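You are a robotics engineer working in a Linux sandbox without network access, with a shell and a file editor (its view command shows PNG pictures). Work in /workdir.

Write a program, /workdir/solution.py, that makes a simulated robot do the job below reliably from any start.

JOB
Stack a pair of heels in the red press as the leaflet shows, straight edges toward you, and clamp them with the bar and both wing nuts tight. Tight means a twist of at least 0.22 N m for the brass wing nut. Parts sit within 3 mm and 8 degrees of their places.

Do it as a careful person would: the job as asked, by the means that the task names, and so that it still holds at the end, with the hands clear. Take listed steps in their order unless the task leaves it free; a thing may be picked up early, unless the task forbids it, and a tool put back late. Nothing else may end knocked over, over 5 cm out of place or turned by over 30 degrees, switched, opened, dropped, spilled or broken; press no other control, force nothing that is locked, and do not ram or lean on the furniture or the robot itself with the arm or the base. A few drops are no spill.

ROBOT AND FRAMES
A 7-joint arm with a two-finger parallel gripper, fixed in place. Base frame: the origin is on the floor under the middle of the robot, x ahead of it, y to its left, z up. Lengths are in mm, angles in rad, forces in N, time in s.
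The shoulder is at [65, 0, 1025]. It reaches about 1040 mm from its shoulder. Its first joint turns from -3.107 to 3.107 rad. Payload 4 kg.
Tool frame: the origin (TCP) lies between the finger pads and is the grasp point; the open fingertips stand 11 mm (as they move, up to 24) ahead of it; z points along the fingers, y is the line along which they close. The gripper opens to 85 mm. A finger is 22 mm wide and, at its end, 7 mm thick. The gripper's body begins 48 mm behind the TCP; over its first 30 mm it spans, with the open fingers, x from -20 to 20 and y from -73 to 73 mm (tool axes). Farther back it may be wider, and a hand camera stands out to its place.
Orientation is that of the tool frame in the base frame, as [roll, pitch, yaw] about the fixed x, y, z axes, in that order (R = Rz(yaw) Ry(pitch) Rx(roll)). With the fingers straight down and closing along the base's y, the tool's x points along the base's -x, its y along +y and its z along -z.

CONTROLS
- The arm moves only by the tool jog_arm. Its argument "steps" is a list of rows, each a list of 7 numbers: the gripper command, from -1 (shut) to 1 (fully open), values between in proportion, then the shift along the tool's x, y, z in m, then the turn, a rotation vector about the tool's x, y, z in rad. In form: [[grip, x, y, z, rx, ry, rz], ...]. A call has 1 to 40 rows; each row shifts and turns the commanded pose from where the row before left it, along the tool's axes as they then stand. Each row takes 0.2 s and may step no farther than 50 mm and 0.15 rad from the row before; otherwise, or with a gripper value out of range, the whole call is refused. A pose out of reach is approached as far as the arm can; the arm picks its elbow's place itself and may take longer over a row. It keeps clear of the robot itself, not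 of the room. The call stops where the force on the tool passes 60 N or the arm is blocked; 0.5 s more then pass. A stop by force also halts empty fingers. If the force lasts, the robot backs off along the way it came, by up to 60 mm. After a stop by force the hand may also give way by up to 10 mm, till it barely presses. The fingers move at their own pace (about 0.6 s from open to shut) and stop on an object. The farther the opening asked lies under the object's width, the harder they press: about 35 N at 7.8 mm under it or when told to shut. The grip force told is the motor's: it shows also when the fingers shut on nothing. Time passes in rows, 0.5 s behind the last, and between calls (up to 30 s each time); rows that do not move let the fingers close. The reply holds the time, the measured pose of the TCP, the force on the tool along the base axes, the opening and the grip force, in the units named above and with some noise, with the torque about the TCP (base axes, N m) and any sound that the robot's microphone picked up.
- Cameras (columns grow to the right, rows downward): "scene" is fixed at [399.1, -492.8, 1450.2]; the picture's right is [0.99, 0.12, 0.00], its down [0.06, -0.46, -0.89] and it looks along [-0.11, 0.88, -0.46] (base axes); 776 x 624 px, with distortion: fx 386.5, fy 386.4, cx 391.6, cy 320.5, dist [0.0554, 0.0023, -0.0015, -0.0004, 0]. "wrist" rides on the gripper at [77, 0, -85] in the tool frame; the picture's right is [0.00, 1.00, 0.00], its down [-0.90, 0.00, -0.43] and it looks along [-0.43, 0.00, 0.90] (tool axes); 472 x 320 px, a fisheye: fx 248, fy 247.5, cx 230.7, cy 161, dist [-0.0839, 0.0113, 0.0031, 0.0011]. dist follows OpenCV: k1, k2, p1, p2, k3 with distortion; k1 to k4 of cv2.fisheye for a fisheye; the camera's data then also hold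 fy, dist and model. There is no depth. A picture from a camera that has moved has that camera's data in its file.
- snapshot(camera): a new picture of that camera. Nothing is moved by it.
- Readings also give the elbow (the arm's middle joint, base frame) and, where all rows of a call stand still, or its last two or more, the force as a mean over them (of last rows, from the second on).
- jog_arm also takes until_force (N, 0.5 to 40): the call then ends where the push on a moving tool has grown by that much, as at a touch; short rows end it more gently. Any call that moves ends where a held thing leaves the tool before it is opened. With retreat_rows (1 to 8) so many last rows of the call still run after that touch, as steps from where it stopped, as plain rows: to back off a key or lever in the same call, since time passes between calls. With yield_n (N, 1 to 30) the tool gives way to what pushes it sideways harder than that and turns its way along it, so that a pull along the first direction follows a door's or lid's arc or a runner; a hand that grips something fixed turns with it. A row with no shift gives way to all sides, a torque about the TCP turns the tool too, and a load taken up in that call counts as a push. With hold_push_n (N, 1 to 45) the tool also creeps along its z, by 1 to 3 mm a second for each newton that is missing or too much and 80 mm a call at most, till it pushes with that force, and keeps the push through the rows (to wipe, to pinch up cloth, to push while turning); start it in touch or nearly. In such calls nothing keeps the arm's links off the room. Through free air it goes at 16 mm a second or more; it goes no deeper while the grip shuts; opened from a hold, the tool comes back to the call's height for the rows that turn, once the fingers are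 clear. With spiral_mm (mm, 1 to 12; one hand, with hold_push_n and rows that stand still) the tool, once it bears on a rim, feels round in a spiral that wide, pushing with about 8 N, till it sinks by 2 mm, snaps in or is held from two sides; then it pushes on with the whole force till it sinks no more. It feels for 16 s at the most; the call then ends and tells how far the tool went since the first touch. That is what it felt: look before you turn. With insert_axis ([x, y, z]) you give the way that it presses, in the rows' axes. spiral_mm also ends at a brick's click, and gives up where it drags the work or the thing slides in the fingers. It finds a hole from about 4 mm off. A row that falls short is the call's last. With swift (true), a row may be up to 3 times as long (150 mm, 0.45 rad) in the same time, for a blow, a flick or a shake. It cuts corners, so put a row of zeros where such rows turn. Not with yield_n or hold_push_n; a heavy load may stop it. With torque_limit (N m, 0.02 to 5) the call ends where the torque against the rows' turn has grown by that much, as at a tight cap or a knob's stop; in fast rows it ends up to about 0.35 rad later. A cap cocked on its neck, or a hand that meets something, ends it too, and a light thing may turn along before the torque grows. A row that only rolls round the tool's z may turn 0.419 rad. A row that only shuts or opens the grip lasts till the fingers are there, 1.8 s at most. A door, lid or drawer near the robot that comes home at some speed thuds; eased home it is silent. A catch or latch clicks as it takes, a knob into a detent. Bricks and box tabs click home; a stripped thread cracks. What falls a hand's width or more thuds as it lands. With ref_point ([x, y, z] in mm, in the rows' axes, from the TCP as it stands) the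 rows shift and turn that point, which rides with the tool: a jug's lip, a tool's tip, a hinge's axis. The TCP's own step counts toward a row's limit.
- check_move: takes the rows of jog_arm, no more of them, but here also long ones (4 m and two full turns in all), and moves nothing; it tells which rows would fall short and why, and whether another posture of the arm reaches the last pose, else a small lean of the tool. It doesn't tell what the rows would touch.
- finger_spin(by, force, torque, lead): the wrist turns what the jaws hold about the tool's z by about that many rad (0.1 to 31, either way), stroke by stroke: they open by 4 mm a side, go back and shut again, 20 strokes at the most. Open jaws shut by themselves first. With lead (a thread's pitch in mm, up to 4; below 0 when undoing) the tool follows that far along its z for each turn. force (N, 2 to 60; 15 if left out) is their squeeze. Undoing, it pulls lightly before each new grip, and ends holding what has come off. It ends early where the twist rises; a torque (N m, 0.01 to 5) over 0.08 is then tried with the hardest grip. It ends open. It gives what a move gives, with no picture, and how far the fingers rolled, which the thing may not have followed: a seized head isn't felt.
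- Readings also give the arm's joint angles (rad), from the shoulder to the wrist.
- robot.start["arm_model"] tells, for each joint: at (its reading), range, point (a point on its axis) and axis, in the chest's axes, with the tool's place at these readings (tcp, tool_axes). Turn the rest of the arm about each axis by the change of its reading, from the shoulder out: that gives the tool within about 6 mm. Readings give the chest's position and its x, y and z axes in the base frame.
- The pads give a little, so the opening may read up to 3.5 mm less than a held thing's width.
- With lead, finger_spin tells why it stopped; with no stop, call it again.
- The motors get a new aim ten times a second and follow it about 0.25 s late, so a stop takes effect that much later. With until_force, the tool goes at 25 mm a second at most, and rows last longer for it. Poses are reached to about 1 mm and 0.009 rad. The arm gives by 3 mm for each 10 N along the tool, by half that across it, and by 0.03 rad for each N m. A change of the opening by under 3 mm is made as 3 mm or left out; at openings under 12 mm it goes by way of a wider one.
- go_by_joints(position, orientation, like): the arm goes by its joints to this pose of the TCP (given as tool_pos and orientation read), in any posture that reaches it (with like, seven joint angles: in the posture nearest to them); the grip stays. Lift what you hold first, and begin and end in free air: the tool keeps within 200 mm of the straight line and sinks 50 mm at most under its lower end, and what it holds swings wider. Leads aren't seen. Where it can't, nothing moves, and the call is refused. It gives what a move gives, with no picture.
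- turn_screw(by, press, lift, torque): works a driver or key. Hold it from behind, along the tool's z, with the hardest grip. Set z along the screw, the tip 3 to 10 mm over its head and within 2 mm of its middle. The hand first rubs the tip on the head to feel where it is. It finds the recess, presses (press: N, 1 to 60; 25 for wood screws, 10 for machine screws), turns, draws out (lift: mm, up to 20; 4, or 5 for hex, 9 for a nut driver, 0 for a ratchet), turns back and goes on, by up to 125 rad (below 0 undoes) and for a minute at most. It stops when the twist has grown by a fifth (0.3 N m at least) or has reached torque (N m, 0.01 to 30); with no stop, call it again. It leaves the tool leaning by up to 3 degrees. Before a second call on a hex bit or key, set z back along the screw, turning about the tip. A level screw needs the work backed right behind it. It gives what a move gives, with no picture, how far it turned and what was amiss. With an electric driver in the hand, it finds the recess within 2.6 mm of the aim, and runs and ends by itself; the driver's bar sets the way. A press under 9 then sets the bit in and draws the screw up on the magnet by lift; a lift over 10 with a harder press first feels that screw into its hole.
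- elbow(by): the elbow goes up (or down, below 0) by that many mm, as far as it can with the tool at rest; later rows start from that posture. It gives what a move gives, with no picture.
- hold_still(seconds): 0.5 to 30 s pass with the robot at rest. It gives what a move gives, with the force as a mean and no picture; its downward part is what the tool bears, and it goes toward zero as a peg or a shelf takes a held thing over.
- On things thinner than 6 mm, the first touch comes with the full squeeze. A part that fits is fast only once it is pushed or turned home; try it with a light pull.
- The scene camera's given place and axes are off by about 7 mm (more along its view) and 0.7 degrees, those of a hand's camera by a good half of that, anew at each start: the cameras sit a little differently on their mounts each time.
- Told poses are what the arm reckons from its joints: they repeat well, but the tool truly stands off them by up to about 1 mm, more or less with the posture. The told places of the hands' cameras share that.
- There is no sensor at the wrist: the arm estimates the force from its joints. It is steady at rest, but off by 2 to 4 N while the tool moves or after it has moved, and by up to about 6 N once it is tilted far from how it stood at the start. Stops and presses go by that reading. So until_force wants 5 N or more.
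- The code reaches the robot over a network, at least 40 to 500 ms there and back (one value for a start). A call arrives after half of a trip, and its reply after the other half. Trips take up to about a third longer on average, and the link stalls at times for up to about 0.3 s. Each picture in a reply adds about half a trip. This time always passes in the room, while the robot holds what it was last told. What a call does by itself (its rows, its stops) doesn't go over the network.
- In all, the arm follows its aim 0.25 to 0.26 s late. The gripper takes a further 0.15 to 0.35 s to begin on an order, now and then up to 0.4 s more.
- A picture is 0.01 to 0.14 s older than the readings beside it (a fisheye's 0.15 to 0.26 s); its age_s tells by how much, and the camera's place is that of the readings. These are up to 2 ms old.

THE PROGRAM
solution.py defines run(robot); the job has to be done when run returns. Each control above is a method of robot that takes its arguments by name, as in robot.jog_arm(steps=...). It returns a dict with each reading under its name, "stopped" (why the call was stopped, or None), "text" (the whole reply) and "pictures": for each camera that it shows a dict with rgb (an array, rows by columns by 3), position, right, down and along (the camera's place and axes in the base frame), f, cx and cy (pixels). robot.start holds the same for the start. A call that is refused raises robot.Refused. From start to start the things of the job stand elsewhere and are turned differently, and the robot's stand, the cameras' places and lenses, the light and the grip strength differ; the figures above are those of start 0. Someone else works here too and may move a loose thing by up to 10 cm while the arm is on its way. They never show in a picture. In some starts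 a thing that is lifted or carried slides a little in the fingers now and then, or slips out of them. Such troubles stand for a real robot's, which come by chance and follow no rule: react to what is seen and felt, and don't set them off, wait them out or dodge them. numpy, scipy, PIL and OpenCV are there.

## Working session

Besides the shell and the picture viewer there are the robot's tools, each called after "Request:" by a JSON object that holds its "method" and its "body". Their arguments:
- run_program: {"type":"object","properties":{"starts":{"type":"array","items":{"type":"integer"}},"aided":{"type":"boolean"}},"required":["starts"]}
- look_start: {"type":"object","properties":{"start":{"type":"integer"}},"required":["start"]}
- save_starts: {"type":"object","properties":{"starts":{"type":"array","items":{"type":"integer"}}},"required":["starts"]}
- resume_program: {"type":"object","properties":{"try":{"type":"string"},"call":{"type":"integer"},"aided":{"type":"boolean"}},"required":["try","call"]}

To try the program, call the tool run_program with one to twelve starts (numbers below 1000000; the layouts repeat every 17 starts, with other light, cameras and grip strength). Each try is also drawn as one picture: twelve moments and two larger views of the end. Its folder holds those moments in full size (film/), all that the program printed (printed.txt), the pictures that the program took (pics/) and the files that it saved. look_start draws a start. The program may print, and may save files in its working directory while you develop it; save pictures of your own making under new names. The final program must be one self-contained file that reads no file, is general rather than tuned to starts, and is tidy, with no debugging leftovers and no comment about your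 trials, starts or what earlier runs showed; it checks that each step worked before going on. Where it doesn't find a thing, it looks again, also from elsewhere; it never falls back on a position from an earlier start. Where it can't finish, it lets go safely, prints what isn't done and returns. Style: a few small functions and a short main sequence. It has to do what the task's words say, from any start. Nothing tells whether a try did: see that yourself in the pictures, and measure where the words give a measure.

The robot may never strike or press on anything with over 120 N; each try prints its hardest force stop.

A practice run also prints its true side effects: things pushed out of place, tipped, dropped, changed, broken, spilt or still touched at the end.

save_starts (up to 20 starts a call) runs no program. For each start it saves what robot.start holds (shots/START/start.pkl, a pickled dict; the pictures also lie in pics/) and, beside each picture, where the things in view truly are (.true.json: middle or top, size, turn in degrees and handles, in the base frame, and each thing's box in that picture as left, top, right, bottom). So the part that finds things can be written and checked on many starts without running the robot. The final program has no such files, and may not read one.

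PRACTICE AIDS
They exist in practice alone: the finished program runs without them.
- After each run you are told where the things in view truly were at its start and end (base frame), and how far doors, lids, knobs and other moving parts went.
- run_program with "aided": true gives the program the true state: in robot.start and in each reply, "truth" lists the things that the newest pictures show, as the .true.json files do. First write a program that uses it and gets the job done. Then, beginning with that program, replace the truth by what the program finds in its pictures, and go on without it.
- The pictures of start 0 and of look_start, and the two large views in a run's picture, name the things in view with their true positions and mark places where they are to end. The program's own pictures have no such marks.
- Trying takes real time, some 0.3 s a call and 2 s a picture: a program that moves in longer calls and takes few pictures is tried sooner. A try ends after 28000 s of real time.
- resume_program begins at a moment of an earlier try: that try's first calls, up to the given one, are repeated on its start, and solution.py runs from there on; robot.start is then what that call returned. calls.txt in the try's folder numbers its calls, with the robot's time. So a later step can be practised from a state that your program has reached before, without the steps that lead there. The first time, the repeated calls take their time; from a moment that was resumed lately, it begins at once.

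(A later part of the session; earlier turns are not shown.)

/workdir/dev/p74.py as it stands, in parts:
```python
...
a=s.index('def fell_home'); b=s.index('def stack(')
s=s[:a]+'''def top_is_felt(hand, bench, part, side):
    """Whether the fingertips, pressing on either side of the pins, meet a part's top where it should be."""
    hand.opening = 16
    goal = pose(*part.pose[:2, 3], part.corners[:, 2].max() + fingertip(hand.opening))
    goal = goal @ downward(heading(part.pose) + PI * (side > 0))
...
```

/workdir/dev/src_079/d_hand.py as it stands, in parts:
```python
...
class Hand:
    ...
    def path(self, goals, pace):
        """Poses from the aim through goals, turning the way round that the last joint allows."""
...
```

Request:
{"method": "run_program", "body": {"starts": [1060,1071,1072,1073,1074,1075,1076,1077,1078,1079,1080,1081]}}

```text
start 1060: the program ran to its end; ended at 1251 s after 672 calls; force stops 0; side effects: none; picture: runs/080_start1060/film.png
truly, at the start (base frame, mm): cream heel lift middle [305.0, 466.0, 744.0], turned -79.0 degrees; cream heel lift middle [542.0, 152.0, 744.0], turned -67.0 degrees; orange heel lift middle [463.0, 89.0, 744.0], turned -97.0 degrees; orange heel lift middle [193.0, 587.0, 744.0], turned -7.0 degrees; brown heel lift middle [222.0, 416.0, 744.0], turned 50.0 degrees; brown heel lift middle [686.0, 144.0, 744.0], turned -26.0 degrees; black top piece middle [626.0, 273.0, 744.0], turned -134.0 degrees; black top piece middle [354.0, 594.0, 744.0], turned 86.0 degrees; press bar middle [348.0, 214.0, 746.0], turned -66.0 degrees; brass wing nut middle [476.0, 421.0, 748.0], turned 83.0 degrees; brass wing nut middle [532.0, 337.0, 748.0], turned 134.0 degrees
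truly, at the end (base frame, mm): cream heel lift middle [463.0, 273.0, 756.0], turned -45.0 degrees; cream heel lift middle [407.0, 329.0, 756.0], turned -45.0 degrees; orange heel lift middle [407.0, 328.0, 764.0], turned -45.0 degrees; orange heel lift middle [462.0, 274.0, 764.0], turned -45.0 degrees; brown heel lift middle [462.0, 272.0, 772.0], turned -45.0 degrees; brown heel lift middle [406.0, 328.0, 772.0], turned -45.0 degrees; black top piece middle [406.0, 328.0, 780.0], turned -45.0 degrees; black top piece middle [461.0, 272.0, 780.0], turned -45.0 degrees; press bar middle [434.0, 299.0, 790.0], turned 135.0 degrees; brass wing nut middle [501.0, 231.0, 806.0], turned -77.0 degrees; brass wing nut middle [366.0, 367.0, 806.0], turned 47.0 degrees; heel leaflet middle [627.0, 493.0, 873.0], turned -45.0 degrees
Done: both heels are stacked and clamped.

start 1071: the program ran to its end; ended at 1275 s after 701 calls; force stops 0; side effects: none; picture: runs/080_start1071/film.png
truly, at the start (base frame, mm): cream heel lift middle [359.0, 610.0, 744.0], turned 32.0 degrees; cream heel lift middle [689.0, 320.0, 744.0], turned -67.0 degrees; orange heel lift middle [581.0, 270.0, 744.0], turned 87.0 degrees; orange heel lift middle [206.0, 557.0, 744.0], turned -143.0 degrees; brown heel lift middle [290.0, 518.0, 744.0], turned 142.0 degrees; brown heel lift middle [491.0, 234.0, 744.0], turned -126.0 degrees; black top piece middle [554.0, 471.0, 744.0], turned 30.0 degrees; black top piece middle [165.0, 683.0, 744.0], turned 61.0 degrees; press bar middle [222.0, 402.0, 746.0], turned 135.0 degrees; brass wing nut middle [218.0, 740.0, 748.0], turned 147.0 degrees; brass wing nut middle [345.0, 302.0, 748.0], turned 51.0 degrees
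truly, at the end (base frame, mm): cream heel lift middle [407.0, 470.0, 756.0], turned -45.0 degrees; cream heel lift middle [463.0, 414.0, 756.0], turned -45.0 degrees; orange heel lift middle [407.0, 470.0, 764.0], turned -45.0 degrees; orange heel lift middle [463.0, 414.0, 764.0], turned -45.0 degrees; brown heel lift middle [406.0, 470.0, 772.0], turned -45.0 degrees; brown heel lift middle [462.0, 414.0, 772.0], turned -45.0 degrees; black top piece middle [406.0, 469.0, 780.0], turned -45.0 degrees; black top piece middle [462.0, 413.0, 780.0], turned -45.0 degrees; press bar middle [433.0, 440.0, 790.0], turned 135.0 degrees; brass wing nut middle [501.0, 373.0, 806.0], turned -76.0 degrees; brass wing nut middle [365.0, 508.0, 806.0], turned 67.0 degrees; heel leaflet middle [644.0, 628.0, 873.0], turned -46.0 degrees
Done: both heels are stacked and clamped.

start 1072: the program ran to its end; ended at 1274 s after 780 calls; force stops 0; side effects: none; picture: runs/080_start1072/film.png
truly, at the start (base frame, mm): cream heel lift middle [280.0, 457.0, 744.0], turned 15.0 degrees; cream heel lift middle [501.0, 158.0, 744.0], turned -153.0 degrees; orange heel lift middle [359.0, 328.0, 744.0], turned 46.0 degrees; orange heel lift middle [193.0, 548.0, 744.0], turned 84.0 degrees; brown heel lift middle [185.0, 397.0, 744.0], turned -105.0 degrees; brown heel lift middle [733.0, 232.0, 744.0], turned 29.0 degrees; black top piece middle [641.0, 289.0, 744.0], turned 154.0 degrees; black top piece middle [538.0, 415.0, 744.0], turned -8.0 degrees; press bar middle [299.0, 262.0, 746.0], turned -48.0 degrees; brass wing nut middle [368.0, 534.0, 748.0], turned -127.0 degrees; brass wing nut middle [540.0, 261.0, 748.0], turned 142.0 degrees
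truly, at the end (base frame, mm): cream heel lift middle [408.0, 399.0, 756.0], turned -45.0 degrees; cream heel lift middle [462.0, 344.0, 756.0], turned -45.0 degrees; orange heel lift middle [408.0, 399.0, 764.0], turned -45.0 degrees; orange heel lift middle [462.0, 344.0, 764.0], turned -45.0 degrees; brown heel lift middle [407.0, 398.0, 772.0], turned -45.0 degrees; brown heel lift middle [461.0, 343.0, 772.0], turned -45.0 degrees; black top piece middle [461.0, 343.0, 780.0], turned -44.0 degrees; black top piece middle [406.0, 397.0, 780.0], turned -44.0 degrees; press bar middle [433.0, 370.0, 790.0], turned 135.0 degrees; brass wing nut middle [365.0, 438.0, 806.0], turned 91.0 degrees; brass wing nut middle [501.0, 302.0, 807.0], turned -157.0 degrees; heel leaflet middle [628.0, 566.0, 873.0], turned -46.0 degrees
Done: both heels are stacked and clamped.

start 1073: the program ran to its end; ended at 1266 s after 704 calls; force stops 0; side effects: none; picture: runs/080_start1073/film.png
truly, at the start (base frame, mm): cream heel lift middle [374.0, 636.0, 744.0], turned 67.0 degrees; cream heel lift middle [420.0, 204.0, 744.0], turned -8.0 degrees; orange heel lift middle [640.0, 388.0, 744.0], turned -90.0 degrees; orange heel lift middle [214.0, 627.0, 744.0], turned 142.0 degrees; brown heel lift middle [279.0, 683.0, 744.0], turned -48.0 degrees; brown heel lift middle [509.0, 282.0, 744.0], turned 117.0 degrees; black top piece middle [567.0, 446.0, 744.0], turned -11.0 degrees; black top piece middle [106.0, 730.0, 744.0], turned 124.0 degrees; press bar middle [186.0, 514.0, 746.0], turned -43.0 degrees; brass wing nut middle [459.0, 398.0, 748.0], turned -62.0 degrees; brass wing nut middle [361.0, 337.0, 748.0], turned -80.0 degrees
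truly, at the end (base frame, mm): cream heel lift middle [393.0, 485.0, 756.0], turned -45.0 degrees; cream heel lift middle [336.0, 541.0, 756.0], turned -45.0 degrees; orange heel lift middle [392.0, 485.0, 764.0], turned -45.0 degrees; orange heel lift middle [336.0, 540.0, 764.0], turned -45.0 degrees; brown heel lift middle [336.0, 540.0, 772.0], turned -45.0 degrees; black top piece middle [336.0, 539.0, 780.0], turned -45.0 degrees; black top piece middle [390.0, 484.0, 780.0], turned -45.0 degrees; press bar middle [363.0, 511.0, 790.0], turned -45.0 degrees; brass wing nut middle [431.0, 443.0, 806.0], turned 126.0 degrees; brass wing nut middle [295.0, 579.0, 806.0], turned 47.0 degrees; heel leaflet middle [535.0, 706.0, 873.0], turned -42.0 degrees
Done: both heels are stacked and clamped.

start 1074: the program ran to its end; ended at 1165 s after 700 calls; force stops 0; side effects: none; picture: runs/080_start1074/film.png
truly, at the start (base frame, mm): cream heel lift middle [216.0, 422.0, 744.0], turned 83.0 degrees; cream heel lift middle [547.0, 67.0, 744.0], turned -151.0 degrees; orange heel lift middle [668.0, 231.0, 744.0], turned -127.0 degrees; orange heel lift middle [306.0, 607.0, 744.0], turned -37.0 degrees; brown heel lift middle [140.0, 366.0, 744.0], turned 117.0 degrees; brown heel lift middle [505.0, 188.0, 744.0], turned -130.0 degrees; black top piece middle [574.0, 294.0, 744.0], turned -82.0 degrees; black top piece middle [152.0, 503.0, 744.0], turned -95.0 degrees; press bar middle [333.0, 240.0, 746.0], turned 157.0 degrees; brass wing nut middle [282.0, 492.0, 748.0], turned 149.0 degrees; brass wing nut middle [601.0, 145.0, 748.0], turned 36.0 degrees; heel leaflet middle [592.0, 528.0, 873.0], turned -45.0 degrees
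truly, at the end (base frame, mm): cream heel lift middle [427.0, 310.0, 756.0], turned -45.0 degrees; cream heel lift middle [372.0, 365.0, 756.0], turned -45.0 degrees; orange heel lift middle [427.0, 308.0, 764.0], turned -45.0 degrees; orange heel lift middle [372.0, 364.0, 764.0], turned -45.0 degrees; brown heel lift middle [427.0, 308.0, 772.0], turned -45.0 degrees; brown heel lift middle [372.0, 363.0, 772.0], turned -45.0 degrees; black top piece middle [370.0, 363.0, 780.0], turned -45.0 degrees; black top piece middle [426.0, 308.0, 780.0], turned -45.0 degrees; press bar middle [398.0, 335.0, 790.0], turned 135.0 degrees; brass wing nut middle [330.0, 402.0, 806.0], turned 67.0 degrees; brass wing nut middle [466.0, 267.0, 806.0], turned -86.0 degrees; heel leaflet middle [592.0, 528.0, 873.0], turned -45.0 degrees
Done: both heels are stacked and clamped.

start 1075: the program ran to its end; ended at 1252 s after 708 calls; force stops 0; side effects: none; picture: runs/080_start1075/film.png
truly, at the start (base frame, mm): cream heel lift middle [380.0, 525.0, 744.0], turned 104.0 degrees; cream heel lift middle [523.0, 77.0, 744.0], turned 95.0 degrees; orange heel lift middle [445.0, 143.0, 744.0], turned -84.0 degrees; orange heel lift middle [330.0, 643.0, 744.0], turned 55.0 degrees; brown heel lift middle [184.0, 367.0, 744.0], turned -63.0 degrees; brown heel lift middle [687.0, 228.0, 744.0], turned -160.0 degrees; black top piece middle [546.0, 219.0, 744.0], turned -115.0 degrees; black top piece middle [228.0, 442.0, 744.0], turned 24.0 degrees; press bar middle [292.0, 230.0, 746.0], turned -48.0 degrees; brass wing nut middle [620.0, 187.0, 748.0], turned -95.0 degrees; brass wing nut middle [373.0, 271.0, 748.0], turned -39.0 degrees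; heel leaflet middle [626.0, 507.0, 873.0], turned -45.0 degrees; red lasting pin middle [-4.0, 630.0, 764.0], turned -45.0 degrees; red lasting pin middle [21.0, 655.0, 764.0], turned -45.0 degrees
truly, at the end (base frame, mm): cream heel lift middle [373.0, 364.0, 756.0], turned -45.0 degrees; cream heel lift middle [428.0, 309.0, 756.0], turned -45.0 degrees; orange heel lift middle [372.0, 364.0, 764.0], turned -45.0 degrees; orange heel lift middle [427.0, 308.0, 764.0], turned -44.0 degrees; brown heel lift middle [371.0, 363.0, 772.0], turned -45.0 degrees; brown heel lift middle [426.0, 308.0, 772.0], turned -45.0 degrees; black top piece middle [371.0, 362.0, 780.0], turned -45.0 degrees; black top piece middle [426.0, 307.0, 780.0], turned -45.0 degrees; press bar middle [398.0, 335.0, 790.0], turned 135.0 degrees; brass wing nut middle [466.0, 267.0, 806.0], turned 103.0 degrees; brass wing nut middle [330.0, 402.0, 806.0], turned 46.0 degrees; heel leaflet middle [626.0, 507.0, 873.0], turned -45.0 degrees
Done: both heels are stacked and clamped.

start 1076: the program ran to its end; ended at 1197 s after 700 calls; force stops 0; side effects: none; picture: runs/080_start1076/film.png
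truly, at the start (base frame, mm): cream heel lift middle [165.0, 583.0, 744.0], turned 99.0 degrees; cream heel lift middle [609.0, 354.0, 744.0], turned 126.0 degrees; orange heel lift middle [344.0, 233.0, 744.0], turned -98.0 degrees; orange heel lift middle [82.0, 701.0, 744.0], turned -179.0 degrees; brown heel lift middle [24.0, 545.0, 744.0], turned -143.0 degrees; brown heel lift middle [420.0, 295.0, 744.0], turned 64.0 degrees; black top piece middle [471.0, 212.0, 744.0], turned -51.0 degrees; black top piece middle [213.0, 755.0, 744.0], turned -119.0 degrees; press bar middle [186.0, 383.0, 746.0], turned 146.0 degrees; brass wing nut middle [459.0, 409.0, 748.0], turned -108.0 degrees; brass wing nut middle [272.0, 617.0, 748.0], turned 146.0 degrees
truly, at the end (base frame, mm): cream heel lift middle [321.0, 415.0, 756.0], turned -45.0 degrees; cream heel lift middle [266.0, 470.0, 756.0], turned -45.0 degrees; orange heel lift middle [266.0, 470.0, 764.0], turned -45.0 degrees; orange heel lift middle [321.0, 415.0, 764.0], turned -45.0 degrees; brown heel lift middle [265.0, 469.0, 772.0], turned -45.0 degrees; brown heel lift middle [321.0, 414.0, 772.0], turned -45.0 degrees; black top piece middle [265.0, 469.0, 780.0], turned -45.0 degrees; black top piece middle [320.0, 413.0, 780.0], turned -45.0 degrees; press bar middle [292.0, 441.0, 790.0], turned 135.0 degrees; brass wing nut middle [224.0, 508.0, 806.0], turned -139.0 degrees; brass wing nut middle [360.0, 373.0, 806.0], turned 120.0 degrees; heel leaflet middle [502.0, 623.0, 873.0], turned -45.0 degrees
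Done: both heels are stacked and clamped.

start 1077: the program ran to its end; ended at 1307 s after 689 calls; force stops 0; side effects: none; picture: runs/080_start1077/film.png
truly, at the start (base frame, mm): cream heel lift middle [304.0, 466.0, 744.0], turned -79.0 degrees; cream heel lift middle [542.0, 152.0, 744.0], turned -67.0 degrees; orange heel lift middle [463.0, 89.0, 744.0], turned -97.0 degrees; orange heel lift middle [193.0, 587.0, 744.0], turned -7.0 degrees; brown heel lift middle [222.0, 416.0, 744.0], turned 50.0 degrees; brown heel lift middle [686.0, 144.0, 744.0], turned -26.0 degrees; black top piece middle [626.0, 273.0, 744.0], turned -134.0 degrees; black top piece middle [353.0, 594.0, 744.0], turned 86.0 degrees; press bar middle [348.0, 214.0, 746.0], turned -66.0 degrees; brass wing nut middle [476.0, 421.0, 748.0], turned 83.0 degrees; brass wing nut middle [532.0, 337.0, 748.0], turned 134.0 degrees
truly, at the end (base frame, mm): cream heel lift middle [463.0, 273.0, 756.0], turned -45.0 degrees; cream heel lift middle [408.0, 329.0, 756.0], turned -45.0 degrees; orange heel lift middle [407.0, 329.0, 764.0], turned -45.0 degrees; orange heel lift middle [462.0, 273.0, 764.0], turned -45.0 degrees; brown heel lift middle [462.0, 273.0, 772.0], turned -45.0 degrees; brown heel lift middle [407.0, 328.0, 772.0], turned -45.0 degrees; black top piece middle [406.0, 327.0, 780.0], turned -45.0 degrees; black top piece middle [462.0, 272.0, 780.0], turned -45.0 degrees; press bar middle [434.0, 300.0, 790.0], turned 135.0 degrees; brass wing nut middle [501.0, 231.0, 806.0], turned -92.0 degrees; brass wing nut middle [366.0, 367.0, 806.0], turned 43.0 degrees; heel leaflet middle [627.0, 493.0, 873.0], turned -45.0 degrees
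Done: both heels are stacked and clamped.

start 1078: the program ran to its end; ended at 1301 s after 723 calls; force stops 0; side effects: none; picture: runs/080_start1078/film.png
truly, at the start (base frame, mm): cream heel lift middle [332.0, 704.0, 744.0], turned 66.0 degrees; cream heel lift middle [485.0, 154.0, 744.0], turned 65.0 degrees; orange heel lift middle [414.0, 232.0, 744.0], turned 31.0 degrees; orange heel lift middle [287.0, 594.0, 744.0], turned -28.0 degrees; brown heel lift middle [184.0, 697.0, 744.0], turned -39.0 degrees; brown heel lift middle [529.0, 337.0, 744.0], turned 122.0 degrees; black top piece middle [571.0, 242.0, 744.0], turned -164.0 degrees; black top piece middle [495.0, 524.0, 744.0], turned 177.0 degrees; press bar middle [272.0, 406.0, 746.0], turned -27.0 degrees; brass wing nut middle [389.0, 645.0, 748.0], turned 118.0 degrees; brass wing nut middle [539.0, 437.0, 748.0], turned -35.0 degrees; red lasting pin middle [-4.0, 771.0, 764.0], turned -45.0 degrees; red lasting pin middle [21.0, 796.0, 764.0], turned -45.0 degrees; red lasting pin middle [-26.0, 794.0, 764.0], turned -45.0 degrees
truly, at the end (base frame, mm): cream heel lift middle [427.0, 451.0, 756.0], turned -46.0 degrees; cream heel lift middle [372.0, 505.0, 756.0], turned -45.0 degrees; orange heel lift middle [427.0, 449.0, 764.0], turned -45.0 degrees; orange heel lift middle [372.0, 505.0, 764.0], turned -45.0 degrees; brown heel lift middle [427.0, 449.0, 772.0], turned -45.0 degrees; brown heel lift middle [371.0, 504.0, 772.0], turned -45.0 degrees; black top piece middle [426.0, 449.0, 780.0], turned -45.0 degrees; black top piece middle [370.0, 504.0, 780.0], turned -46.0 degrees; press bar middle [398.0, 476.0, 790.0], turned -45.0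 degrees; brass wing nut middle [466.0, 408.0, 806.0], turned -44.0 degrees; brass wing nut middle [330.0, 544.0, 806.0], turned 43.0 degrees; heel leaflet middle [592.0, 670.0, 873.0], turned -45.0 degrees
Done: both heels are stacked and clamped.

start 1079: the program ran to its end; ended at 1388 s after 659 calls; force stops 0; side effects: none; picture: runs/080_start1079/film.png
truly, at the start (base frame, mm): cream heel lift middle [571.0, 147.0, 744.0], turned -26.0 degrees; cream heel lift middle [411.0, -111.0, 744.0], turned -177.0 degrees; orange heel lift middle [310.0, -70.0, 744.0], turned 32.0 degrees; orange heel lift middle [576.0, 264.0, 744.0], turned 96.0 degrees; brown heel lift middle [369.0, 82.0, 744.0], turned -62.0 degrees; brown heel lift middle [443.0, -198.0, 744.0], turned -160.0 degrees; black top piece middle [523.0, -106.0, 744.0], turned -112.0 degrees; black top piece middle [442.0, 326.0, 744.0], turned 88.0 degrees; press bar middle [287.0, 267.0, 746.0], turned -90.0 degrees; brass wing nut middle [325.0, -1.0, 748.0], turned -169.0 degrees; brass wing nut middle [392.0, 174.0, 748.0], turned 48.0 degrees; red lasting pin middle [393.0, 598.0, 764.0], turned -90.0 degrees; red lasting pin middle [428.0, 598.0, 764.0], turned -90.0 degrees; red lasting pin middle [393.0, 630.0, 764.0], turned -90.0 degrees; red lasting pin middle [428.0, 630.0, 764.0], turned -90.0 degrees; red lasting pin middle [393.0, 662.0, 764.0], turned -90.0 degrees
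truly, at the end (base frame, mm): cream heel lift middle [471.0, 144.0, 756.0], turned -90.0 degrees; cream heel lift middle [471.0, 66.0, 756.0], turned -90.0 degrees; orange heel lift middle [470.0, 66.0, 764.0], turned -90.0 degrees; orange heel lift middle [470.0, 144.0, 764.0], turned -90.0 degrees; brown heel lift middle [470.0, 144.0, 772.0], turned -90.0 degrees; brown heel lift middle [470.0, 66.0, 772.0], turned -90.0 degrees; black top piece middle [468.0, 144.0, 780.0], turned -90.0 degrees; black top piece middle [468.0, 65.0, 780.0], turned -90.0 degrees; press bar middle [468.0, 105.0, 790.0], turned -90.0 degrees; brass wing nut middle [468.0, 9.0, 806.0], turned 36.0 degrees; brass wing nut middle [468.0, 201.0, 806.0], turned -156.0 degrees; heel leaflet middle [742.0, 105.0, 873.0], turned -90.0 degrees
Done: both heels are stacked and clamped.

start 1080: the program ran to its end; ended at 1259 s after 744 calls; force stops 0; side effects: none; picture: runs/080_start1080/film.png
truly, at the start (base frame, mm): cream heel lift middle [378.0, 639.0, 744.0], turned 73.0 degrees; cream heel lift middle [524.0, 199.0, 744.0], turned -110.0 degrees; orange heel lift middle [467.0, 283.0, 744.0], turned 177.0 degrees; orange heel lift middle [256.0, 767.0, 744.0], turned 109.0 degrees; brown heel lift middle [201.0, 589.0, 744.0], turned -55.0 degrees; brown heel lift middle [620.0, 365.0, 744.0], turned 165.0 degrees; black top piece middle [584.0, 454.0, 744.0], turned 45.0 degrees; black top piece middle [188.0, 448.0, 744.0], turned -41.0 degrees; press bar middle [342.0, 410.0, 746.0], turned 143.0 degrees; brass wing nut middle [302.0, 587.0, 748.0], turned 6.0 degrees; brass wing nut middle [453.0, 521.0, 748.0], turned 105.0 degrees
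truly, at the end (base frame, mm): cream heel lift middle [428.0, 450.0, 756.0], turned -45.0 degrees; cream heel lift middle [373.0, 505.0, 756.0], turned -45.0 degrees; orange heel lift middle [372.0, 505.0, 764.0], turned -45.0 degrees; orange heel lift middle [427.0, 450.0, 764.0], turned -45.0 degrees; brown heel lift middle [371.0, 505.0, 772.0], turned -45.0 degrees; brown heel lift middle [427.0, 449.0, 772.0], turned -45.0 degrees; black top piece middle [425.0, 449.0, 780.0], turned -45.0 degrees; black top piece middle [371.0, 504.0, 780.0], turned -45.0 degrees; press bar middle [398.0, 476.0, 790.0], turned 135.0 degrees; brass wing nut middle [466.0, 408.0, 806.0], turned -43.0 degrees; brass wing nut middle [330.0, 544.0, 806.0], turned 24.0 degrees; heel leaflet middle [606.0, 667.0, 873.0], turned -45.0 degrees
screw_on (1,): something lies where the nut part was to go
Done: both heels are stacked and clamped.

start 1081: the program ran to its end; ended at 1142 s after 680 calls; force stops 0; side effects: none; picture: runs/080_start1081/film.png
truly, at the start (base frame, mm): cream heel lift middle [170.0, 597.0, 744.0], turned 97.0 degrees; cream heel lift middle [753.0, 220.0, 744.0], turned 125.0 degrees; orange heel lift middle [572.0, 96.0, 744.0], turned 27.0 degrees; orange heel lift middle [229.0, 423.0, 744.0], turned 137.0 degrees; brown heel lift middle [272.0, 653.0, 744.0], turned 14.0 degrees; brown heel lift middle [680.0, 124.0, 744.0], turned -142.0 degrees; black top piece middle [613.0, 184.0, 744.0], turned -29.0 degrees; black top piece middle [348.0, 467.0, 744.0], turned -153.0 degrees; press bar middle [358.0, 327.0, 746.0], turned -47.0 degrees; brass wing nut middle [607.0, 333.0, 748.0], turned -148.0 degrees; brass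 wing nut middle [512.0, 432.0, 748.0], turned -8.0 degrees; red lasting pin middle [67.0, 630.0, 764.0], turned -45.0 degrees; red lasting pin middle [92.0, 655.0, 764.0], turned -45.0 degrees; red lasting pin middle [44.0, 653.0, 764.0], turned -45.0 degrees; red lasting pin middle [69.0, 677.0, 764.0], turned -45.0 degrees; red lasting pin middle [22.0, 675.0, 764.0], turned -45.0 degrees
truly, at the end (base frame, mm): cream heel lift middle [498.0, 309.0, 756.0], turned -45.0 degrees; cream heel lift middle [444.0, 364.0, 756.0], turned -44.0 degrees; orange heel lift middle [497.0, 308.0, 764.0], turned -45.0 degrees; orange heel lift middle [443.0, 364.0, 764.0], turned -45.0 degrees; brown heel lift middle [497.0, 308.0, 772.0], turned -45.0 degrees; brown heel lift middle [442.0, 363.0, 772.0], turned -45.0 degrees; black top piece middle [496.0, 307.0, 780.0], turned -45.0 degrees; black top piece middle [442.0, 362.0, 780.0], turned -45.0 degrees; press bar middle [469.0, 335.0, 790.0], turned -45.0 degrees; brass wing nut middle [537.0, 267.0, 806.0], turned 172.0 degrees; brass wing nut middle [401.0, 402.0, 806.0], turned -136.0 degrees; heel leaflet middle [644.0, 520.0, 873.0], turned -41.0 degrees
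stack ('cream', -1): the part slipped out of the fingers
stack ('black', -1): the part slipped out of the fingers
Done: both heels are stacked and clamped.
```

```bash
cd /workdir; cat dev/src/h_nuts.py; tail -130 runs/080_start1072/calls.txt | awk '{printf "%s:%s:%s  ", $1,$2,$4} END {print ""}'; cat dev/chk.py
```

```text
# ---------------------------------------------------------------- the wing nuts

SIDES = (-1, 1)
BAR_TOP, PITCH = len(LAYERS) * LIFT + BAR, 1.25
SNUG, TIGHT = 0.5, 1.05     # N m as read; tight is the 0.22 asked for, well over the reading's error and the rub
TIP_UP = 1.2                # the hand's lean when it sets a nut on its foot


def stand_up(hand, bench):
    """Tips the hand over and sets a nut, held by its wing tips, on its foot; a dipped one is only laid level."""
    dip = np.arcsin(hand.load.pose[2, 2])
    for place, yaw in product(free_places(bench, bench.frame @ pose(y=-140)), (0, PI)):
        T = downward(heading(bench.frame) + yaw, dip if dip > 0.3 else TIP_UP)
        T[:3, 3] = place[:3, 3] - Part("nut", T @ hand.load.pose).place[:3, 3]
        if (in_reach(T) and in_reach(raised(T, 110)) and abs(posture(T)[4]) < 1.8
                and bench.room(carry(T, hand_points(60)) + [0, 0, 4]) > 20):
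            break
    else:
        raise Trouble("there is no room to stand a nut up")
    over = raised(T, HEIGHTS[0] - bench.local(T)[2])
    level = pose(*over[:3, 3]) @ downward(heading(T))
    tipping = let_down(hand, bench, [level, *between(level, over, 0, 25)])
    travel(hand, bench, tipping[0])
    hand.go(*tipping, raised(T, 15))
    touch_down(hand, T)
    note("stand", bench.local(place)[:2], yaw, dip, [round(bench.local(t)[2]) for t in tipping], six(inv(place) @ hand.pose @ hand.load.pose), hand.reply["t"])
    bench.loose.append(Part("nut", place @ pose(rz=heading(inv(place) @ let_go(hand, 18).place))))
    hand.go(over, level)


def wind(hand, axis, by, step, **options):
    """Turns the hand clockwise about an upright axis; tells why it stopped short, if it did."""
    count, axis = int(abs(by) / step) + 1, pose(*axis[:3, 3])
    return hand.follow([axis @ pose(rz=-by * (i + 1) / count) @ inv(axis) @ hand.aim for i in range(count)], **options)


def over_stud(press, side, yaw, up=0.0):
    """The tool pose in which the pads lie round the hub of a nut on a stud."""
    return pose(*carry(press, [side * STUD_X, 0, BAR_TOP + 3 + fingertip(2 * HUB) + up])) @ downward(yaw)


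def see_nut(hand, bench, side):
    """Gives the press's pose and, in its frame, that of the nut on a stud: None unless one sits there squarely."""
    hand.opening = 60
    travel(hand, bench, over_stud(bench.press, side, heading(bench.press) + PI * (side > 0), 35))
    view = hand.look()
    press = see_plate(view, bench, side)
    guesses = [press @ pose(side * STUD_X, 0, BAR_TOP + z, rz=turn)
               for z, turn in product((1, 5), np.arange(0, PI, PI / 10))]
    nut = fits(view, "nut", guesses, lambda guess: [0.3, 0.3, 3, 0, 0, 0.2])[0]
    note("nut", side, nut.share, six(inv(press) @ nut.pose), hand.reply["t"])
    return press, inv(press) @ nut.pose if nut.share > 0.55 else None


def grip_nut(hand, press, side, nut):
    """Grips a nut that sits on its stud."""
    if nut is None:
        raise Trouble("no nut sits squarely on the stud")
    yaw = min(heading(press @ nut) + np.array([0, PI]), key=lambda yaw: abs(posture(over_stud(press, side, yaw))[6]))
    hand.opening = 48
    hand.go(over_stud(press, side, yaw, 30))
    if hand.feel(over_stud(press, side, yaw), force=12, pace=5):
        raise Trouble("the fingers did not come down beside the nut")
    hand.grip(0)


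def fetch_upright(hand, bench, side):
    """Takes a nut by its hub, standing it on its foot first if it lies on its side."""
    for _ in range(4):
        fetch(hand, bench, "nut", side)
        if not Part("nut", hand.pose @ hand.load.pose).on_its_side:
            return
        stand_up(hand, bench)
    raise Trouble("no nut stays on its foot")


def thread_catches(hand, stud):
    """Turns the held nut on a stud under a light push, and pulls to see whether the thread holds it."""
    hand.feel(raised(hand.aim, -16), pace=1)
    note("touch", six(inv(stud) @ hand.pose @ hand.load.pose), hand.reply["joint angles"])
    if (inv(stud) @ hand.pose @ hand.load.pose)[2, 3] > STUD_TOP - BAR_TOP - 0.6:      # it stands on the tip
        hand.follow([hand.aim] * 2, hold_push_n=10, spiral_mm=3)
        note("felt", six(inv(stud) @ hand.pose @ hand.load.pose), hand.reply["finger_force"], (hand.reply["stopped"] or "")[:70])
    wind(hand, stud, np.clip(hand.reply["joint angles"][6] + 2.6, 0.5, 2), 0.14, hold_push_n=10, torque_limit=0.6)
    note("wound", six(inv(stud) @ hand.pose @ hand.load.pose), hand.reply["wrist_force"], hand.reply["stopped"])
    hand.follow([raised(hand.aim, 3)])      # takes the push off, or its fading would be felt as a pull
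    note("eased", hand.reply["wrist_force"])
    height = hand.pose[2, 3]
    hand.feel(raised(hand.aim, 17), force=10, pace=1)
    note("pulled", hand.pose[2, 3] - height, hand.reply["wrist_force"], (hand.reply["stopped"] or "")[:50])
    return hand.pose[2, 3] < height + 3


def start_nut(hand, bench, side):
    """Gets a nut onto the thread of a stud. After a trouble one may be sitting there already."""
    seat = pose(side * STUD_X, 0, BAR_TOP)
    press, nut = see_nut(hand, bench, side) if "nut" in bench.fallen else (bench.press, None)
    if nut is None:
        fetch_upright(hand, bench, side)
        stud = line_up(hand, bench, turned_to(hand, seat, side), STUD_TOP)
    else:
        stud = press @ seat
        bench.loose = [part for part in bench.loose if apart(part.place, stud) > 30]
        if nut[2, 3] < STUD_TOP - 3:
            return
        grip_nut(hand, press, side, nut)
        hand.load, hand.taken_at = Part("nut", inv(hand.pose) @ press @ nut), hand.pose
    for _ in range(3):
        if thread_catches(hand, stud):
            let_go(hand, 30)
            return
        stud = line_up(hand, bench, turned_to(hand, seat, side), STUD_TOP)
        wind(hand, stud, hand.reply["joint angles"][6] - 1.5, 0.14)
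    raise Trouble("the nut's thread did not catch")


def turn_nut(hand, press, side, by, stride, twist, **options):
    """Turns the gripped nut, feeling after each stride, and lets go; true if it stopped at the given twist."""
    reached = False
    log=[]
    while by > 0.05 and not reached:
        if posture(hand.aim)[6] < 0.2 - PI / 2:
            hand.grip(48)
            hand.go(over_stud(press, side, heading(hand.pose)))
            wind(hand, hand.aim, -PI, 0.41)
            hand.grip(0)
        if not 12 < hand.gap < 30:
            raise Trouble("the nut is not between the fingers")
        turn = min(by, stride, posture(hand.aim)[6] + PI / 2)
        wind(hand, hand.aim, turn, 0.3, **options)
        by -= turn
        pried_open = hand.gap > 25      # the wings force the jaws apart: a weak grip gives no more twist
        reached = hand.reply["torque"][2] > (SNUG if pried_open else twist)
        log.append(f'{hand.reply["torque"][2]:.2f}/{hand.gap:.0f}')
    note(" turned", by, hand.reply["finger_force"], *log[-16:])
    hand.grip(48)
    hand.go(raised(hand.aim, 40))
    return reached


def run_down(hand, bench, side):
    """Spins a nut down till it all but touches the bar; gives its pose."""
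    for _ in range(4):
        press, nut = see_nut(hand, bench, side)
        if nut is not None and nut[2, 3] < BAR_TOP + 0.7:
            return press @ nut
        grip_nut(hand, press, side, nut)
        by = (nut[2, 3] - BAR_TOP + 0.4) / PITCH * 2 * PI
        if turn_nut(hand, press, side, by, PI, TIGHT, torque_limit=0.6) and nut[2, 3] < BAR_TOP + 2:
            return press @ nut
    raise Trouble("the nut does not run down")


def screw_on(hand, bench, side):
    """Puts a nut on a stud. It counts as a loose part till it has been seen to run down."""
    start_nut(hand, bench, side)
    keep_elbow_up(hand, bench)
    bench.placed.append(Part("nut", run_down(hand, bench, side)))


def tighten(hand, bench, twist):
    """Brings both nuts to a twist by quarter turns, one after the other, so that the bar stays level."""
    reached = []
    for side in SIDES * 12:
        press, nut = see_nut(hand, bench, side)
        grip_nut(hand, press, side, nut)
        reached.append(turn_nut(hand, press, side, PI / 2, 0.12, twist) and nut[2, 3] < BAR_TOP + 2)
        if reached[-2:] == [True, True]:
            return
    raise Trouble("the nuts do not come tight on the bar")
651:1102.6:jog_arm  652:1103.3:jog_arm  653:1104.1:jog_arm  654:1104.8:jog_arm  655:1105.6:jog_arm  656:1106.3:jog_arm  657:1107.1:jog_arm  658:1107.8:jog_arm  659:1109.4:jog_arm  660:1110.3:jog_arm  661:1115.5:jog_arm  662:1116.4:jog_arm  663:1116.5:snapshot  664:1117.8:jog_arm  665:1119.6:jog_arm  666:1120.9:jog_arm  667:1122.3:jog_arm  668:1123.0:jog_arm  669:1126.3:jog_arm  670:1128.4:jog_arm  671:1129.2:jog_arm  672:1129.9:jog_arm  673:1130.7:jog_arm  674:1131.4:jog_arm  675:1132.2:jog_arm  676:1132.9:jog_arm  677:1133.7:jog_arm  678:1134.4:jog_arm  679:1135.2:jog_arm  680:1135.9:jog_arm  681:1136.7:jog_arm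  682:1137.6:jog_arm  683:1138.4:jog_arm  684:1140.8:jog_arm  685:1141.7:jog_arm  686:1146.8:jog_arm  687:1147.8:jog_arm  688:1147.8:snapshot  689:1150.8:jog_arm  690:1152.5:jog_arm  691:1154.4:jog_arm  692:1155.1:jog_arm  693:1155.9:jog_arm  694:1156.6:jog_arm  695:1157.4:jog_arm  696:1158.1:jog_arm  697:1159.6:jog_arm  698:1160.3:jog_arm  699:1161.1:jog_arm  700:1161.8:jog_arm  701:1162.6:jog_arm  702:1163.4:jog_arm  703:1164.2:jog_arm  704:1166.1:jog_arm  705:1167.0:jog_arm  706:1170.2:jog_arm  707:1171.2:jog_arm  708:1171.2:snapshot  709:1174.3:jog_arm  710:1176.1:jog_arm  711:1178.0:jog_arm  712:1178.8:jog_arm  713:1179.5:jog_arm  714:1180.3:jog_arm  715:1181.2:jog_arm  716:1182.0:jog_arm  717:1183.1:jog_arm  718:1184.0:jog_arm  719:1187.5:jog_arm  720:1191.9:go_by_joints  721:1192.7:jog_arm  722:1198.6:jog_arm  723:1199.6:jog_arm  724:1199.6:snapshot  725:1204.2:jog_arm  726:1206.2:jog_arm  727:1208.0:jog_arm  728:1208.8:jog_arm  729:1209.5:jog_arm  730:1210.2:jog_arm  731:1211.0:jog_arm  732:1212.1:jog_arm  733:1212.9:jog_arm  734:1215.9:jog_arm  735:1217.8:jog_arm  736:1218.5:jog_arm  737:1219.3:jog_arm  738:1220.0:jog_arm  739:1220.8:jog_arm  740:1221.5:jog_arm  741:1222.4:jog_arm  742:1223.1:jog_arm  743:1223.9:jog_arm  744:1224.6:jog_arm  745:1225.8:jog_arm  746:1226.7:jog_arm  747:1232.7:jog_arm  748:1233.6:jog_arm  749:1233.7:snapshot  750:1236.6:jog_arm  751:1238.4:jog_arm  752:1239.7:jog_arm  753:1240.5:jog_arm  754:1241.2:jog_arm  755:1241.9:jog_arm  756:1242.7:jog_arm  757:1243.4:jog_arm  758:1244.3:jog_arm  759:1245.4:jog_arm  760:1246.4:jog_arm  761:1252.7:jog_arm  762:1253.7:jog_arm  763:1253.7:snapshot  764:1255.6:jog_arm  765:1257.3:jog_arm  766:1259.0:jog_arm  767:1259.8:jog_arm  768:1260.5:jog_arm  769:1261.3:jog_arm  770:1262.0:jog_arm  771:1262.8:jog_arm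  772:1263.5:jog_arm  773:1264.3:jog_arm  774:1265.0:jog_arm  775:1265.8:jog_arm  776:1267.1:jog_arm  777:1268.0:jog_arm  778:1270.6:jog_arm  779:1273.2:go_by_joints  780:1274.0:jog_arm  
import sys,glob,re
for run in sorted(glob.glob('/workdir/runs/'+sys.argv[1]+'_start*')):
    L=open(run+'/notes.txt').read().split('\n')
    t=[l.split()[3:] for l in L if l.startswith(' turned')][-2:]
    z=[re.findall(r'-?\d+\.?\d*',l.split('[')[1])[2] for l in L if l.startswith('nut ')][-2:]
    print(run[-9:],'shifts',sum(l.startswith('shift') for l in L),'nut z',z,'last twists',[x[-3:] for x in t])
```

View /workdir/runs/080_start1072/film.png

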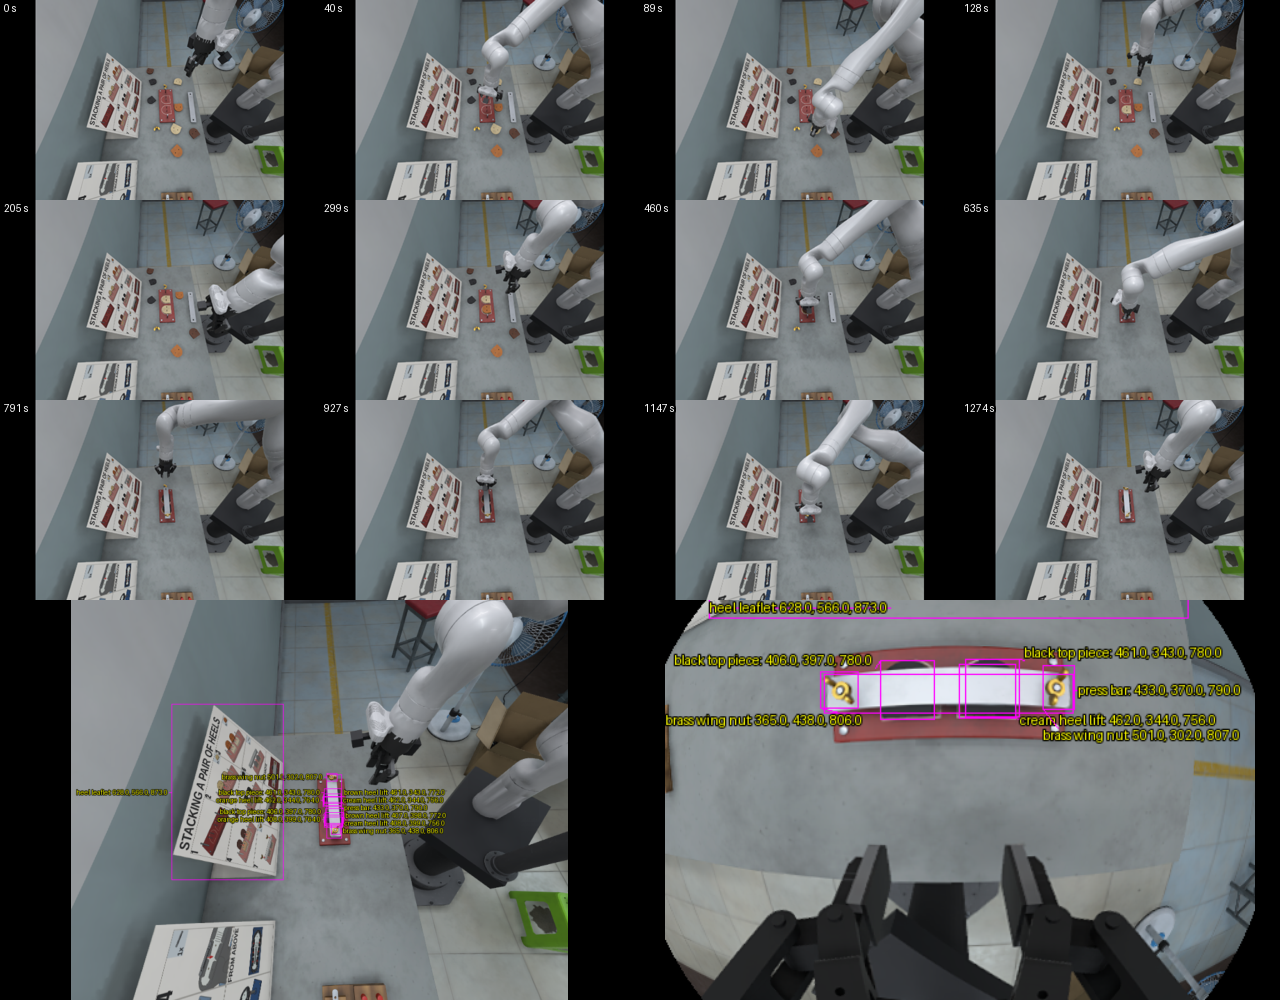

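```bash
cd /workdir; cat > solution.py <<'EOF'
import numpy as np
def show(tag, r):
    print(tag, "yaw %.3f" % r["orientation"][2], "z %.1f" % r["tool_pos"][2], "torque", np.round(r["torque"], 2), "gap", r["finger_gap"], r.get("stopped"))
def run(robot):
    show("start", robot.start)
    r = robot.hold_still(seconds=1); show("still", r)
    for i in range(14):
        r = robot.jog_arm(steps=[[-1, 0, 0, 0, 0, 0, -0.06]]); show("back", r)
    for i in range(16):
        r = robot.jog_arm(steps=[[-1, 0, 0, 0, 0, 0, -0.12]]); show("back", r)
EOF
```

```text
(no output)
```

Request:
{"method": "resume_program", "body": {"try": "080_start1072", "call": 775}}

```text
start 1072: the program ran to its end; ended at 1290 s after 31 calls; force stops 0; side effects: heel nut0 is still touched; picture: runs/081_start1072/film.png
truly, at the start (base frame, mm): cream heel lift middle [280.0, 457.0, 744.0], turned 15.0 degrees; cream heel lift middle [501.0, 158.0, 744.0], turned -153.0 degrees; orange heel lift middle [359.0, 328.0, 744.0], turned 46.0 degrees; orange heel lift middle [193.0, 548.0, 744.0], turned 84.0 degrees; brown heel lift middle [185.0, 397.0, 744.0], turned -105.0 degrees; brown heel lift middle [733.0, 232.0, 744.0], turned 29.0 degrees; black top piece middle [641.0, 289.0, 744.0], turned 154.0 degrees; black top piece middle [538.0, 415.0, 744.0], turned -8.0 degrees; press bar middle [299.0, 262.0, 746.0], turned -48.0 degrees; brass wing nut middle [368.0, 534.0, 748.0], turned -127.0 degrees; brass wing nut middle [540.0, 261.0, 748.0], turned 142.0 degrees
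truly, at the end (base frame, mm): cream heel lift middle [408.0, 399.0, 756.0], turned -45.0 degrees; cream heel lift middle [462.0, 344.0, 756.0], turned -45.0 degrees; orange heel lift middle [408.0, 399.0, 764.0], turned -45.0 degrees; orange heel lift middle [462.0, 344.0, 764.0], turned -45.0 degrees; brown heel lift middle [407.0, 398.0, 772.0], turned -45.0 degrees; brown heel lift middle [461.0, 343.0, 772.0], turned -45.0 degrees; black top piece middle [461.0, 343.0, 780.0], turned -45.0 degrees; black top piece middle [406.0, 397.0, 780.0], turned -45.0 degrees; press bar middle [433.0, 370.0, 790.0], turned 135.0 degrees; brass wing nut middle [365.0, 438.0, 806.0], turned -173.0 degrees; brass wing nut middle [501.0, 302.0, 806.0], turned -157.0 degrees; heel leaflet middle [628.0, 566.0, 873.0], turned -46.0 degrees; red lasting pin middle [56.0, 690.0, 764.0], turned -45.0 degrees; red lasting pin middle [32.0, 665.0, 764.0], turned -45.0 degrees; steel shank middle [80.0, 759.0, 762.0], turned -45.0 degrees; pin block middle [48.0, 727.0, 750.0], turned -45.0 degrees
start yaw 1.049 z 823.6 torque [0.26 0.18 1.19] gap 17.2 None
still yaw 1.038 z 823.6 torque [-0.4   0.12  0.73] gap 16.9 None
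back yaw 1.082 z 823.6 torque [-0.32 -0.04  0.26] gap 16.1 None
back yaw 1.133 z 823.6 torque [-0.13  0.03 -0.23] gap 16.1 None
back yaw 1.187 z 823.6 torque [-0.59  0.1  -0.3 ] gap 15.6 None
back yaw 1.248 z 823.6 torque [-0.23  0.   -0.5 ] gap 16.1 None
back yaw 1.305 z 823.5 torque [-0.16  0.18 -0.36] gap 16.4 None
back yaw 1.369 z 823.5 torque [-0.14  0.05 -0.58] gap 16.4 None
back yaw 1.426 z 823.5 torque [-0.01 -0.08 -0.16] gap 16.9 None
back yaw 1.487 z 823.4 torque [-0.04 -0.06 -0.2 ] gap 16.9 None
back yaw 1.550 z 823.4 torque [-0.08 -0.11 -0.28] gap 16.9 None
back yaw 1.616 z 823.4 torque [-0.25  0.01 -0.04] gap 16.9 None
back yaw 1.670 z 823.4 torque [-0.12  0.05 -0.13] gap 16.9 None
back yaw 1.735 z 823.4 torque [-0.29 -0.04 -0.12] gap 16.9 None
back yaw 1.794 z 823.4 torque [-0.28  0.07 -0.04] gap 16.4 None
back yaw 1.861 z 823.4 torque [-0.23  0.06 -0.08] gap 16.4 None
back yaw 1.976 z 823.4 torque [-0.23  0.18 -0.27] gap 15.6 None
back yaw 2.077 z 823.4 torque [-0.29 -0.05 -0.67] gap 16.4 None
back yaw 2.181 z 823.4 torque [ 0.11  0.02 -1.22] gap 16.9 None
back yaw 2.305 z 823.1 torque [-0.63  0.09 -0.93] gap 16.9 None
back yaw 2.430 z 823.2 torque [ 0.36  0.11 -0.95] gap 16.9 None
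back yaw 2.546 z 823.2 torque [ 0.35  0.25 -0.96] gap 16.9 None
back yaw 2.672 z 823.2 torque [-0.43  0.   -0.83] gap 16.9 None
back yaw 2.788 z 823.2 torque [-0.08 -0.07 -0.82] gap 16.9 None
back yaw 2.910 z 823.3 torque [-0.17  0.07 -0.78] gap 16.9 None
back yaw 3.035 z 823.3 torque [-0.18  0.21 -0.59] gap 16.4 None
back yaw -3.130 z 823.3 torque [-0.28 -0.13 -0.95] gap 16.4 None
back yaw -3.005 z 823.3 torque [-0.38  0.17 -0.55] gap 16.4 None
back yaw -2.885 z 823.3 torque [-0.06  0.02 -0.62] gap 16.4 None
back yaw -2.765 z 823.4 torque [-0.05 -0.05 -0.6 ] gap 16.4 None
back yaw -2.644 z 823.4 torque [-0.21 -0.03 -0.49] gap 16.4 None
back yaw -2.522 z 823.4 torque [-0.2  -0.13 -0.57] gap 16.4 None
```

Request:
{"method": "resume_program", "body": {"try": "080_start1072", "call": 758}}

```text
start 1072: the program ran to its end; ended at 1272 s after 31 calls; force stops 0; side effects: heel nut1 is still touched; picture: runs/082_start1072/film.png
truly, at the start (base frame, mm): cream heel lift middle [280.0, 457.0, 744.0], turned 15.0 degrees; cream heel lift middle [501.0, 158.0, 744.0], turned -153.0 degrees; orange heel lift middle [359.0, 328.0, 744.0], turned 46.0 degrees; orange heel lift middle [193.0, 548.0, 744.0], turned 84.0 degrees; brown heel lift middle [185.0, 397.0, 744.0], turned -105.0 degrees; brown heel lift middle [733.0, 232.0, 744.0], turned 29.0 degrees; black top piece middle [641.0, 289.0, 744.0], turned 154.0 degrees; black top piece middle [538.0, 415.0, 744.0], turned -8.0 degrees; press bar middle [299.0, 262.0, 746.0], turned -48.0 degrees; brass wing nut middle [368.0, 534.0, 748.0], turned -127.0 degrees; brass wing nut middle [540.0, 261.0, 748.0], turned 142.0 degrees
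truly, at the end (base frame, mm): cream heel lift middle [408.0, 399.0, 756.0], turned -45.0 degrees; cream heel lift middle [462.0, 344.0, 756.0], turned -45.0 degrees; orange heel lift middle [408.0, 399.0, 764.0], turned -45.0 degrees; orange heel lift middle [462.0, 344.0, 764.0], turned -45.0 degrees; brown heel lift middle [407.0, 398.0, 772.0], turned -45.0 degrees; brown heel lift middle [462.0, 343.0, 772.0], turned -45.0 degrees; black top piece middle [462.0, 343.0, 780.0], turned -44.0 degrees; black top piece middle [406.0, 397.0, 780.0], turned -44.0 degrees; press bar middle [433.0, 370.0, 790.0], turned 135.0 degrees; brass wing nut middle [365.0, 438.0, 806.0], turned 120.0 degrees; brass wing nut middle [501.0, 302.0, 807.0], turned -59.0 degrees; heel leaflet middle [628.0, 566.0, 873.0], turned -46.0 degrees
start yaw -0.148 z 822.4 torque [-0.28  0.45  1.14] gap 17.7 None
still yaw -0.157 z 822.4 torque [ 0.01 -0.38  0.93] gap 17.2 None
back yaw -0.112 z 822.4 torque [-0.08 -0.38  0.31] gap 16.1 None
back yaw -0.065 z 822.4 torque [-0.17 -0.1  -0.01] gap 16.1 None
back yaw -0.011 z 822.5 torque [-0.09  0.19  0.01] gap 15.6 None
back yaw 0.050 z 822.7 torque [ 0.12  0.11 -0.36] gap 16.1 None
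back yaw 0.107 z 822.8 torque [-0.14 -0.05 -0.4 ] gap 16.4 None
back yaw 0.169 z 822.9 torque [ 0.06  0.02 -0.36] gap 16.4 None
back yaw 0.225 z 822.7 torque [-0.34 -0.02 -0.36] gap 16.9 None
back yaw 0.292 z 822.8 torque [-0.18  0.27 -0.28] gap 16.9 None
back yaw 0.353 z 823.0 torque [-0.09  0.03 -0.19] gap 16.9 None
back yaw 0.412 z 823.1 torque [-0.02 -0.02 -0.08] gap 16.9 None
back yaw 0.478 z 823.2 torque [-0.24  0.02 -0.25] gap 16.9 None
back yaw 0.539 z 823.2 torque [-0.18 -0.18 -0.06] gap 16.9 None
back yaw 0.597 z 823.5 torque [-0.22  0.14  0.03] gap 16.4 None
back yaw 0.662 z 823.4 torque [-0.27  0.04 -0.03] gap 16.4 None
back yaw 0.779 z 823.4 torque [-0.06  0.1  -0.3 ] gap 15.6 None
back yaw 0.881 z 823.4 torque [-0.14  0.43 -0.64] gap 16.1 None
back yaw 0.997 z 823.4 torque [-0.6   0.28 -0.56] gap 16.4 None
back yaw 1.119 z 823.3 torque [-0.41  0.48 -0.66] gap 16.4 None
back yaw 1.239 z 823.3 torque [-0.44 -0.03 -0.69] gap 16.4 None
back yaw 1.363 z 823.3 torque [-0.49  0.03 -0.52] gap 16.4 None
back yaw 1.482 z 823.4 torque [-0.2   0.1  -0.29] gap 16.4 None
back yaw 1.604 z 823.4 torque [-0.2   0.03 -0.59] gap 16.4 None
back yaw 1.728 z 823.4 torque [-0.3   0.11 -0.53] gap 16.1 None
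back yaw 1.850 z 823.4 torque [ 0.04 -0.17 -0.24] gap 16.1 None
back yaw 1.971 z 823.4 torque [-0.2   0.07 -0.14] gap 16.1 None
back yaw 2.095 z 823.4 torque [-0.27 -0.18 -0.14] gap 16.1 None
back yaw 2.210 z 823.4 torque [ 0.01  0.01 -0.19] gap 16.1 None
back yaw 2.334 z 823.4 torque [-0.53  0.08 -0.21] gap 16.1 None
back yaw 2.454 z 823.4 torque [-0.28  0.33 -0.33] gap 16.1 None
back yaw 2.578 z 823.5 torque [-0.2   0.09 -0.08] gap 16.1 None
```

```bash
cd /workdir; cp dev/final_079.py solution.py; cmp solution.py runs/080_start1072/solution.py && echo "restored: same as run 080"; wc -l solution.py
```

```text
restored: same as run 080
1381 solution.py
```

```bash
cd /workdir; python3 - <<'EOF'
import glob,os,cv2,numpy as np
run='runs/080_start1080'
fs=sorted(glob.glob(run+'/pics/*_wrist.png'))
print(len(fs),[os.path.basename(f)[:3] for f in fs[-48:]])
sel=fs[-44:-14]
ims=[]
for f in sel:
    im=cv2.resize(cv2.imread(f),(283,192),interpolation=cv2.INTER_AREA); cv2.putText(im,os.path.basename(f)[:3],(4,16),0,0.6,(0,255,255),2); ims.append(im)
cv2.imwrite('/tmp/a.png',np.vstack([np.hstack(ims[i:i+5]) for i in range(0,30,5)]))
EOF
```

```text
96 ['264', '273', '278', '286', '289', '293', '299', '303', '312', '315', '322', '326', '331', '339', '344', '349', '360', '364', '372', '376', '385', '453', '460', '464', '482', '485', '488', '491', '494', '498', '502', '513', '517', '523', '533', '537', '546', '549', '561', '628', '631', '652', '674', '699', '725', '746', '768', '786']
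```

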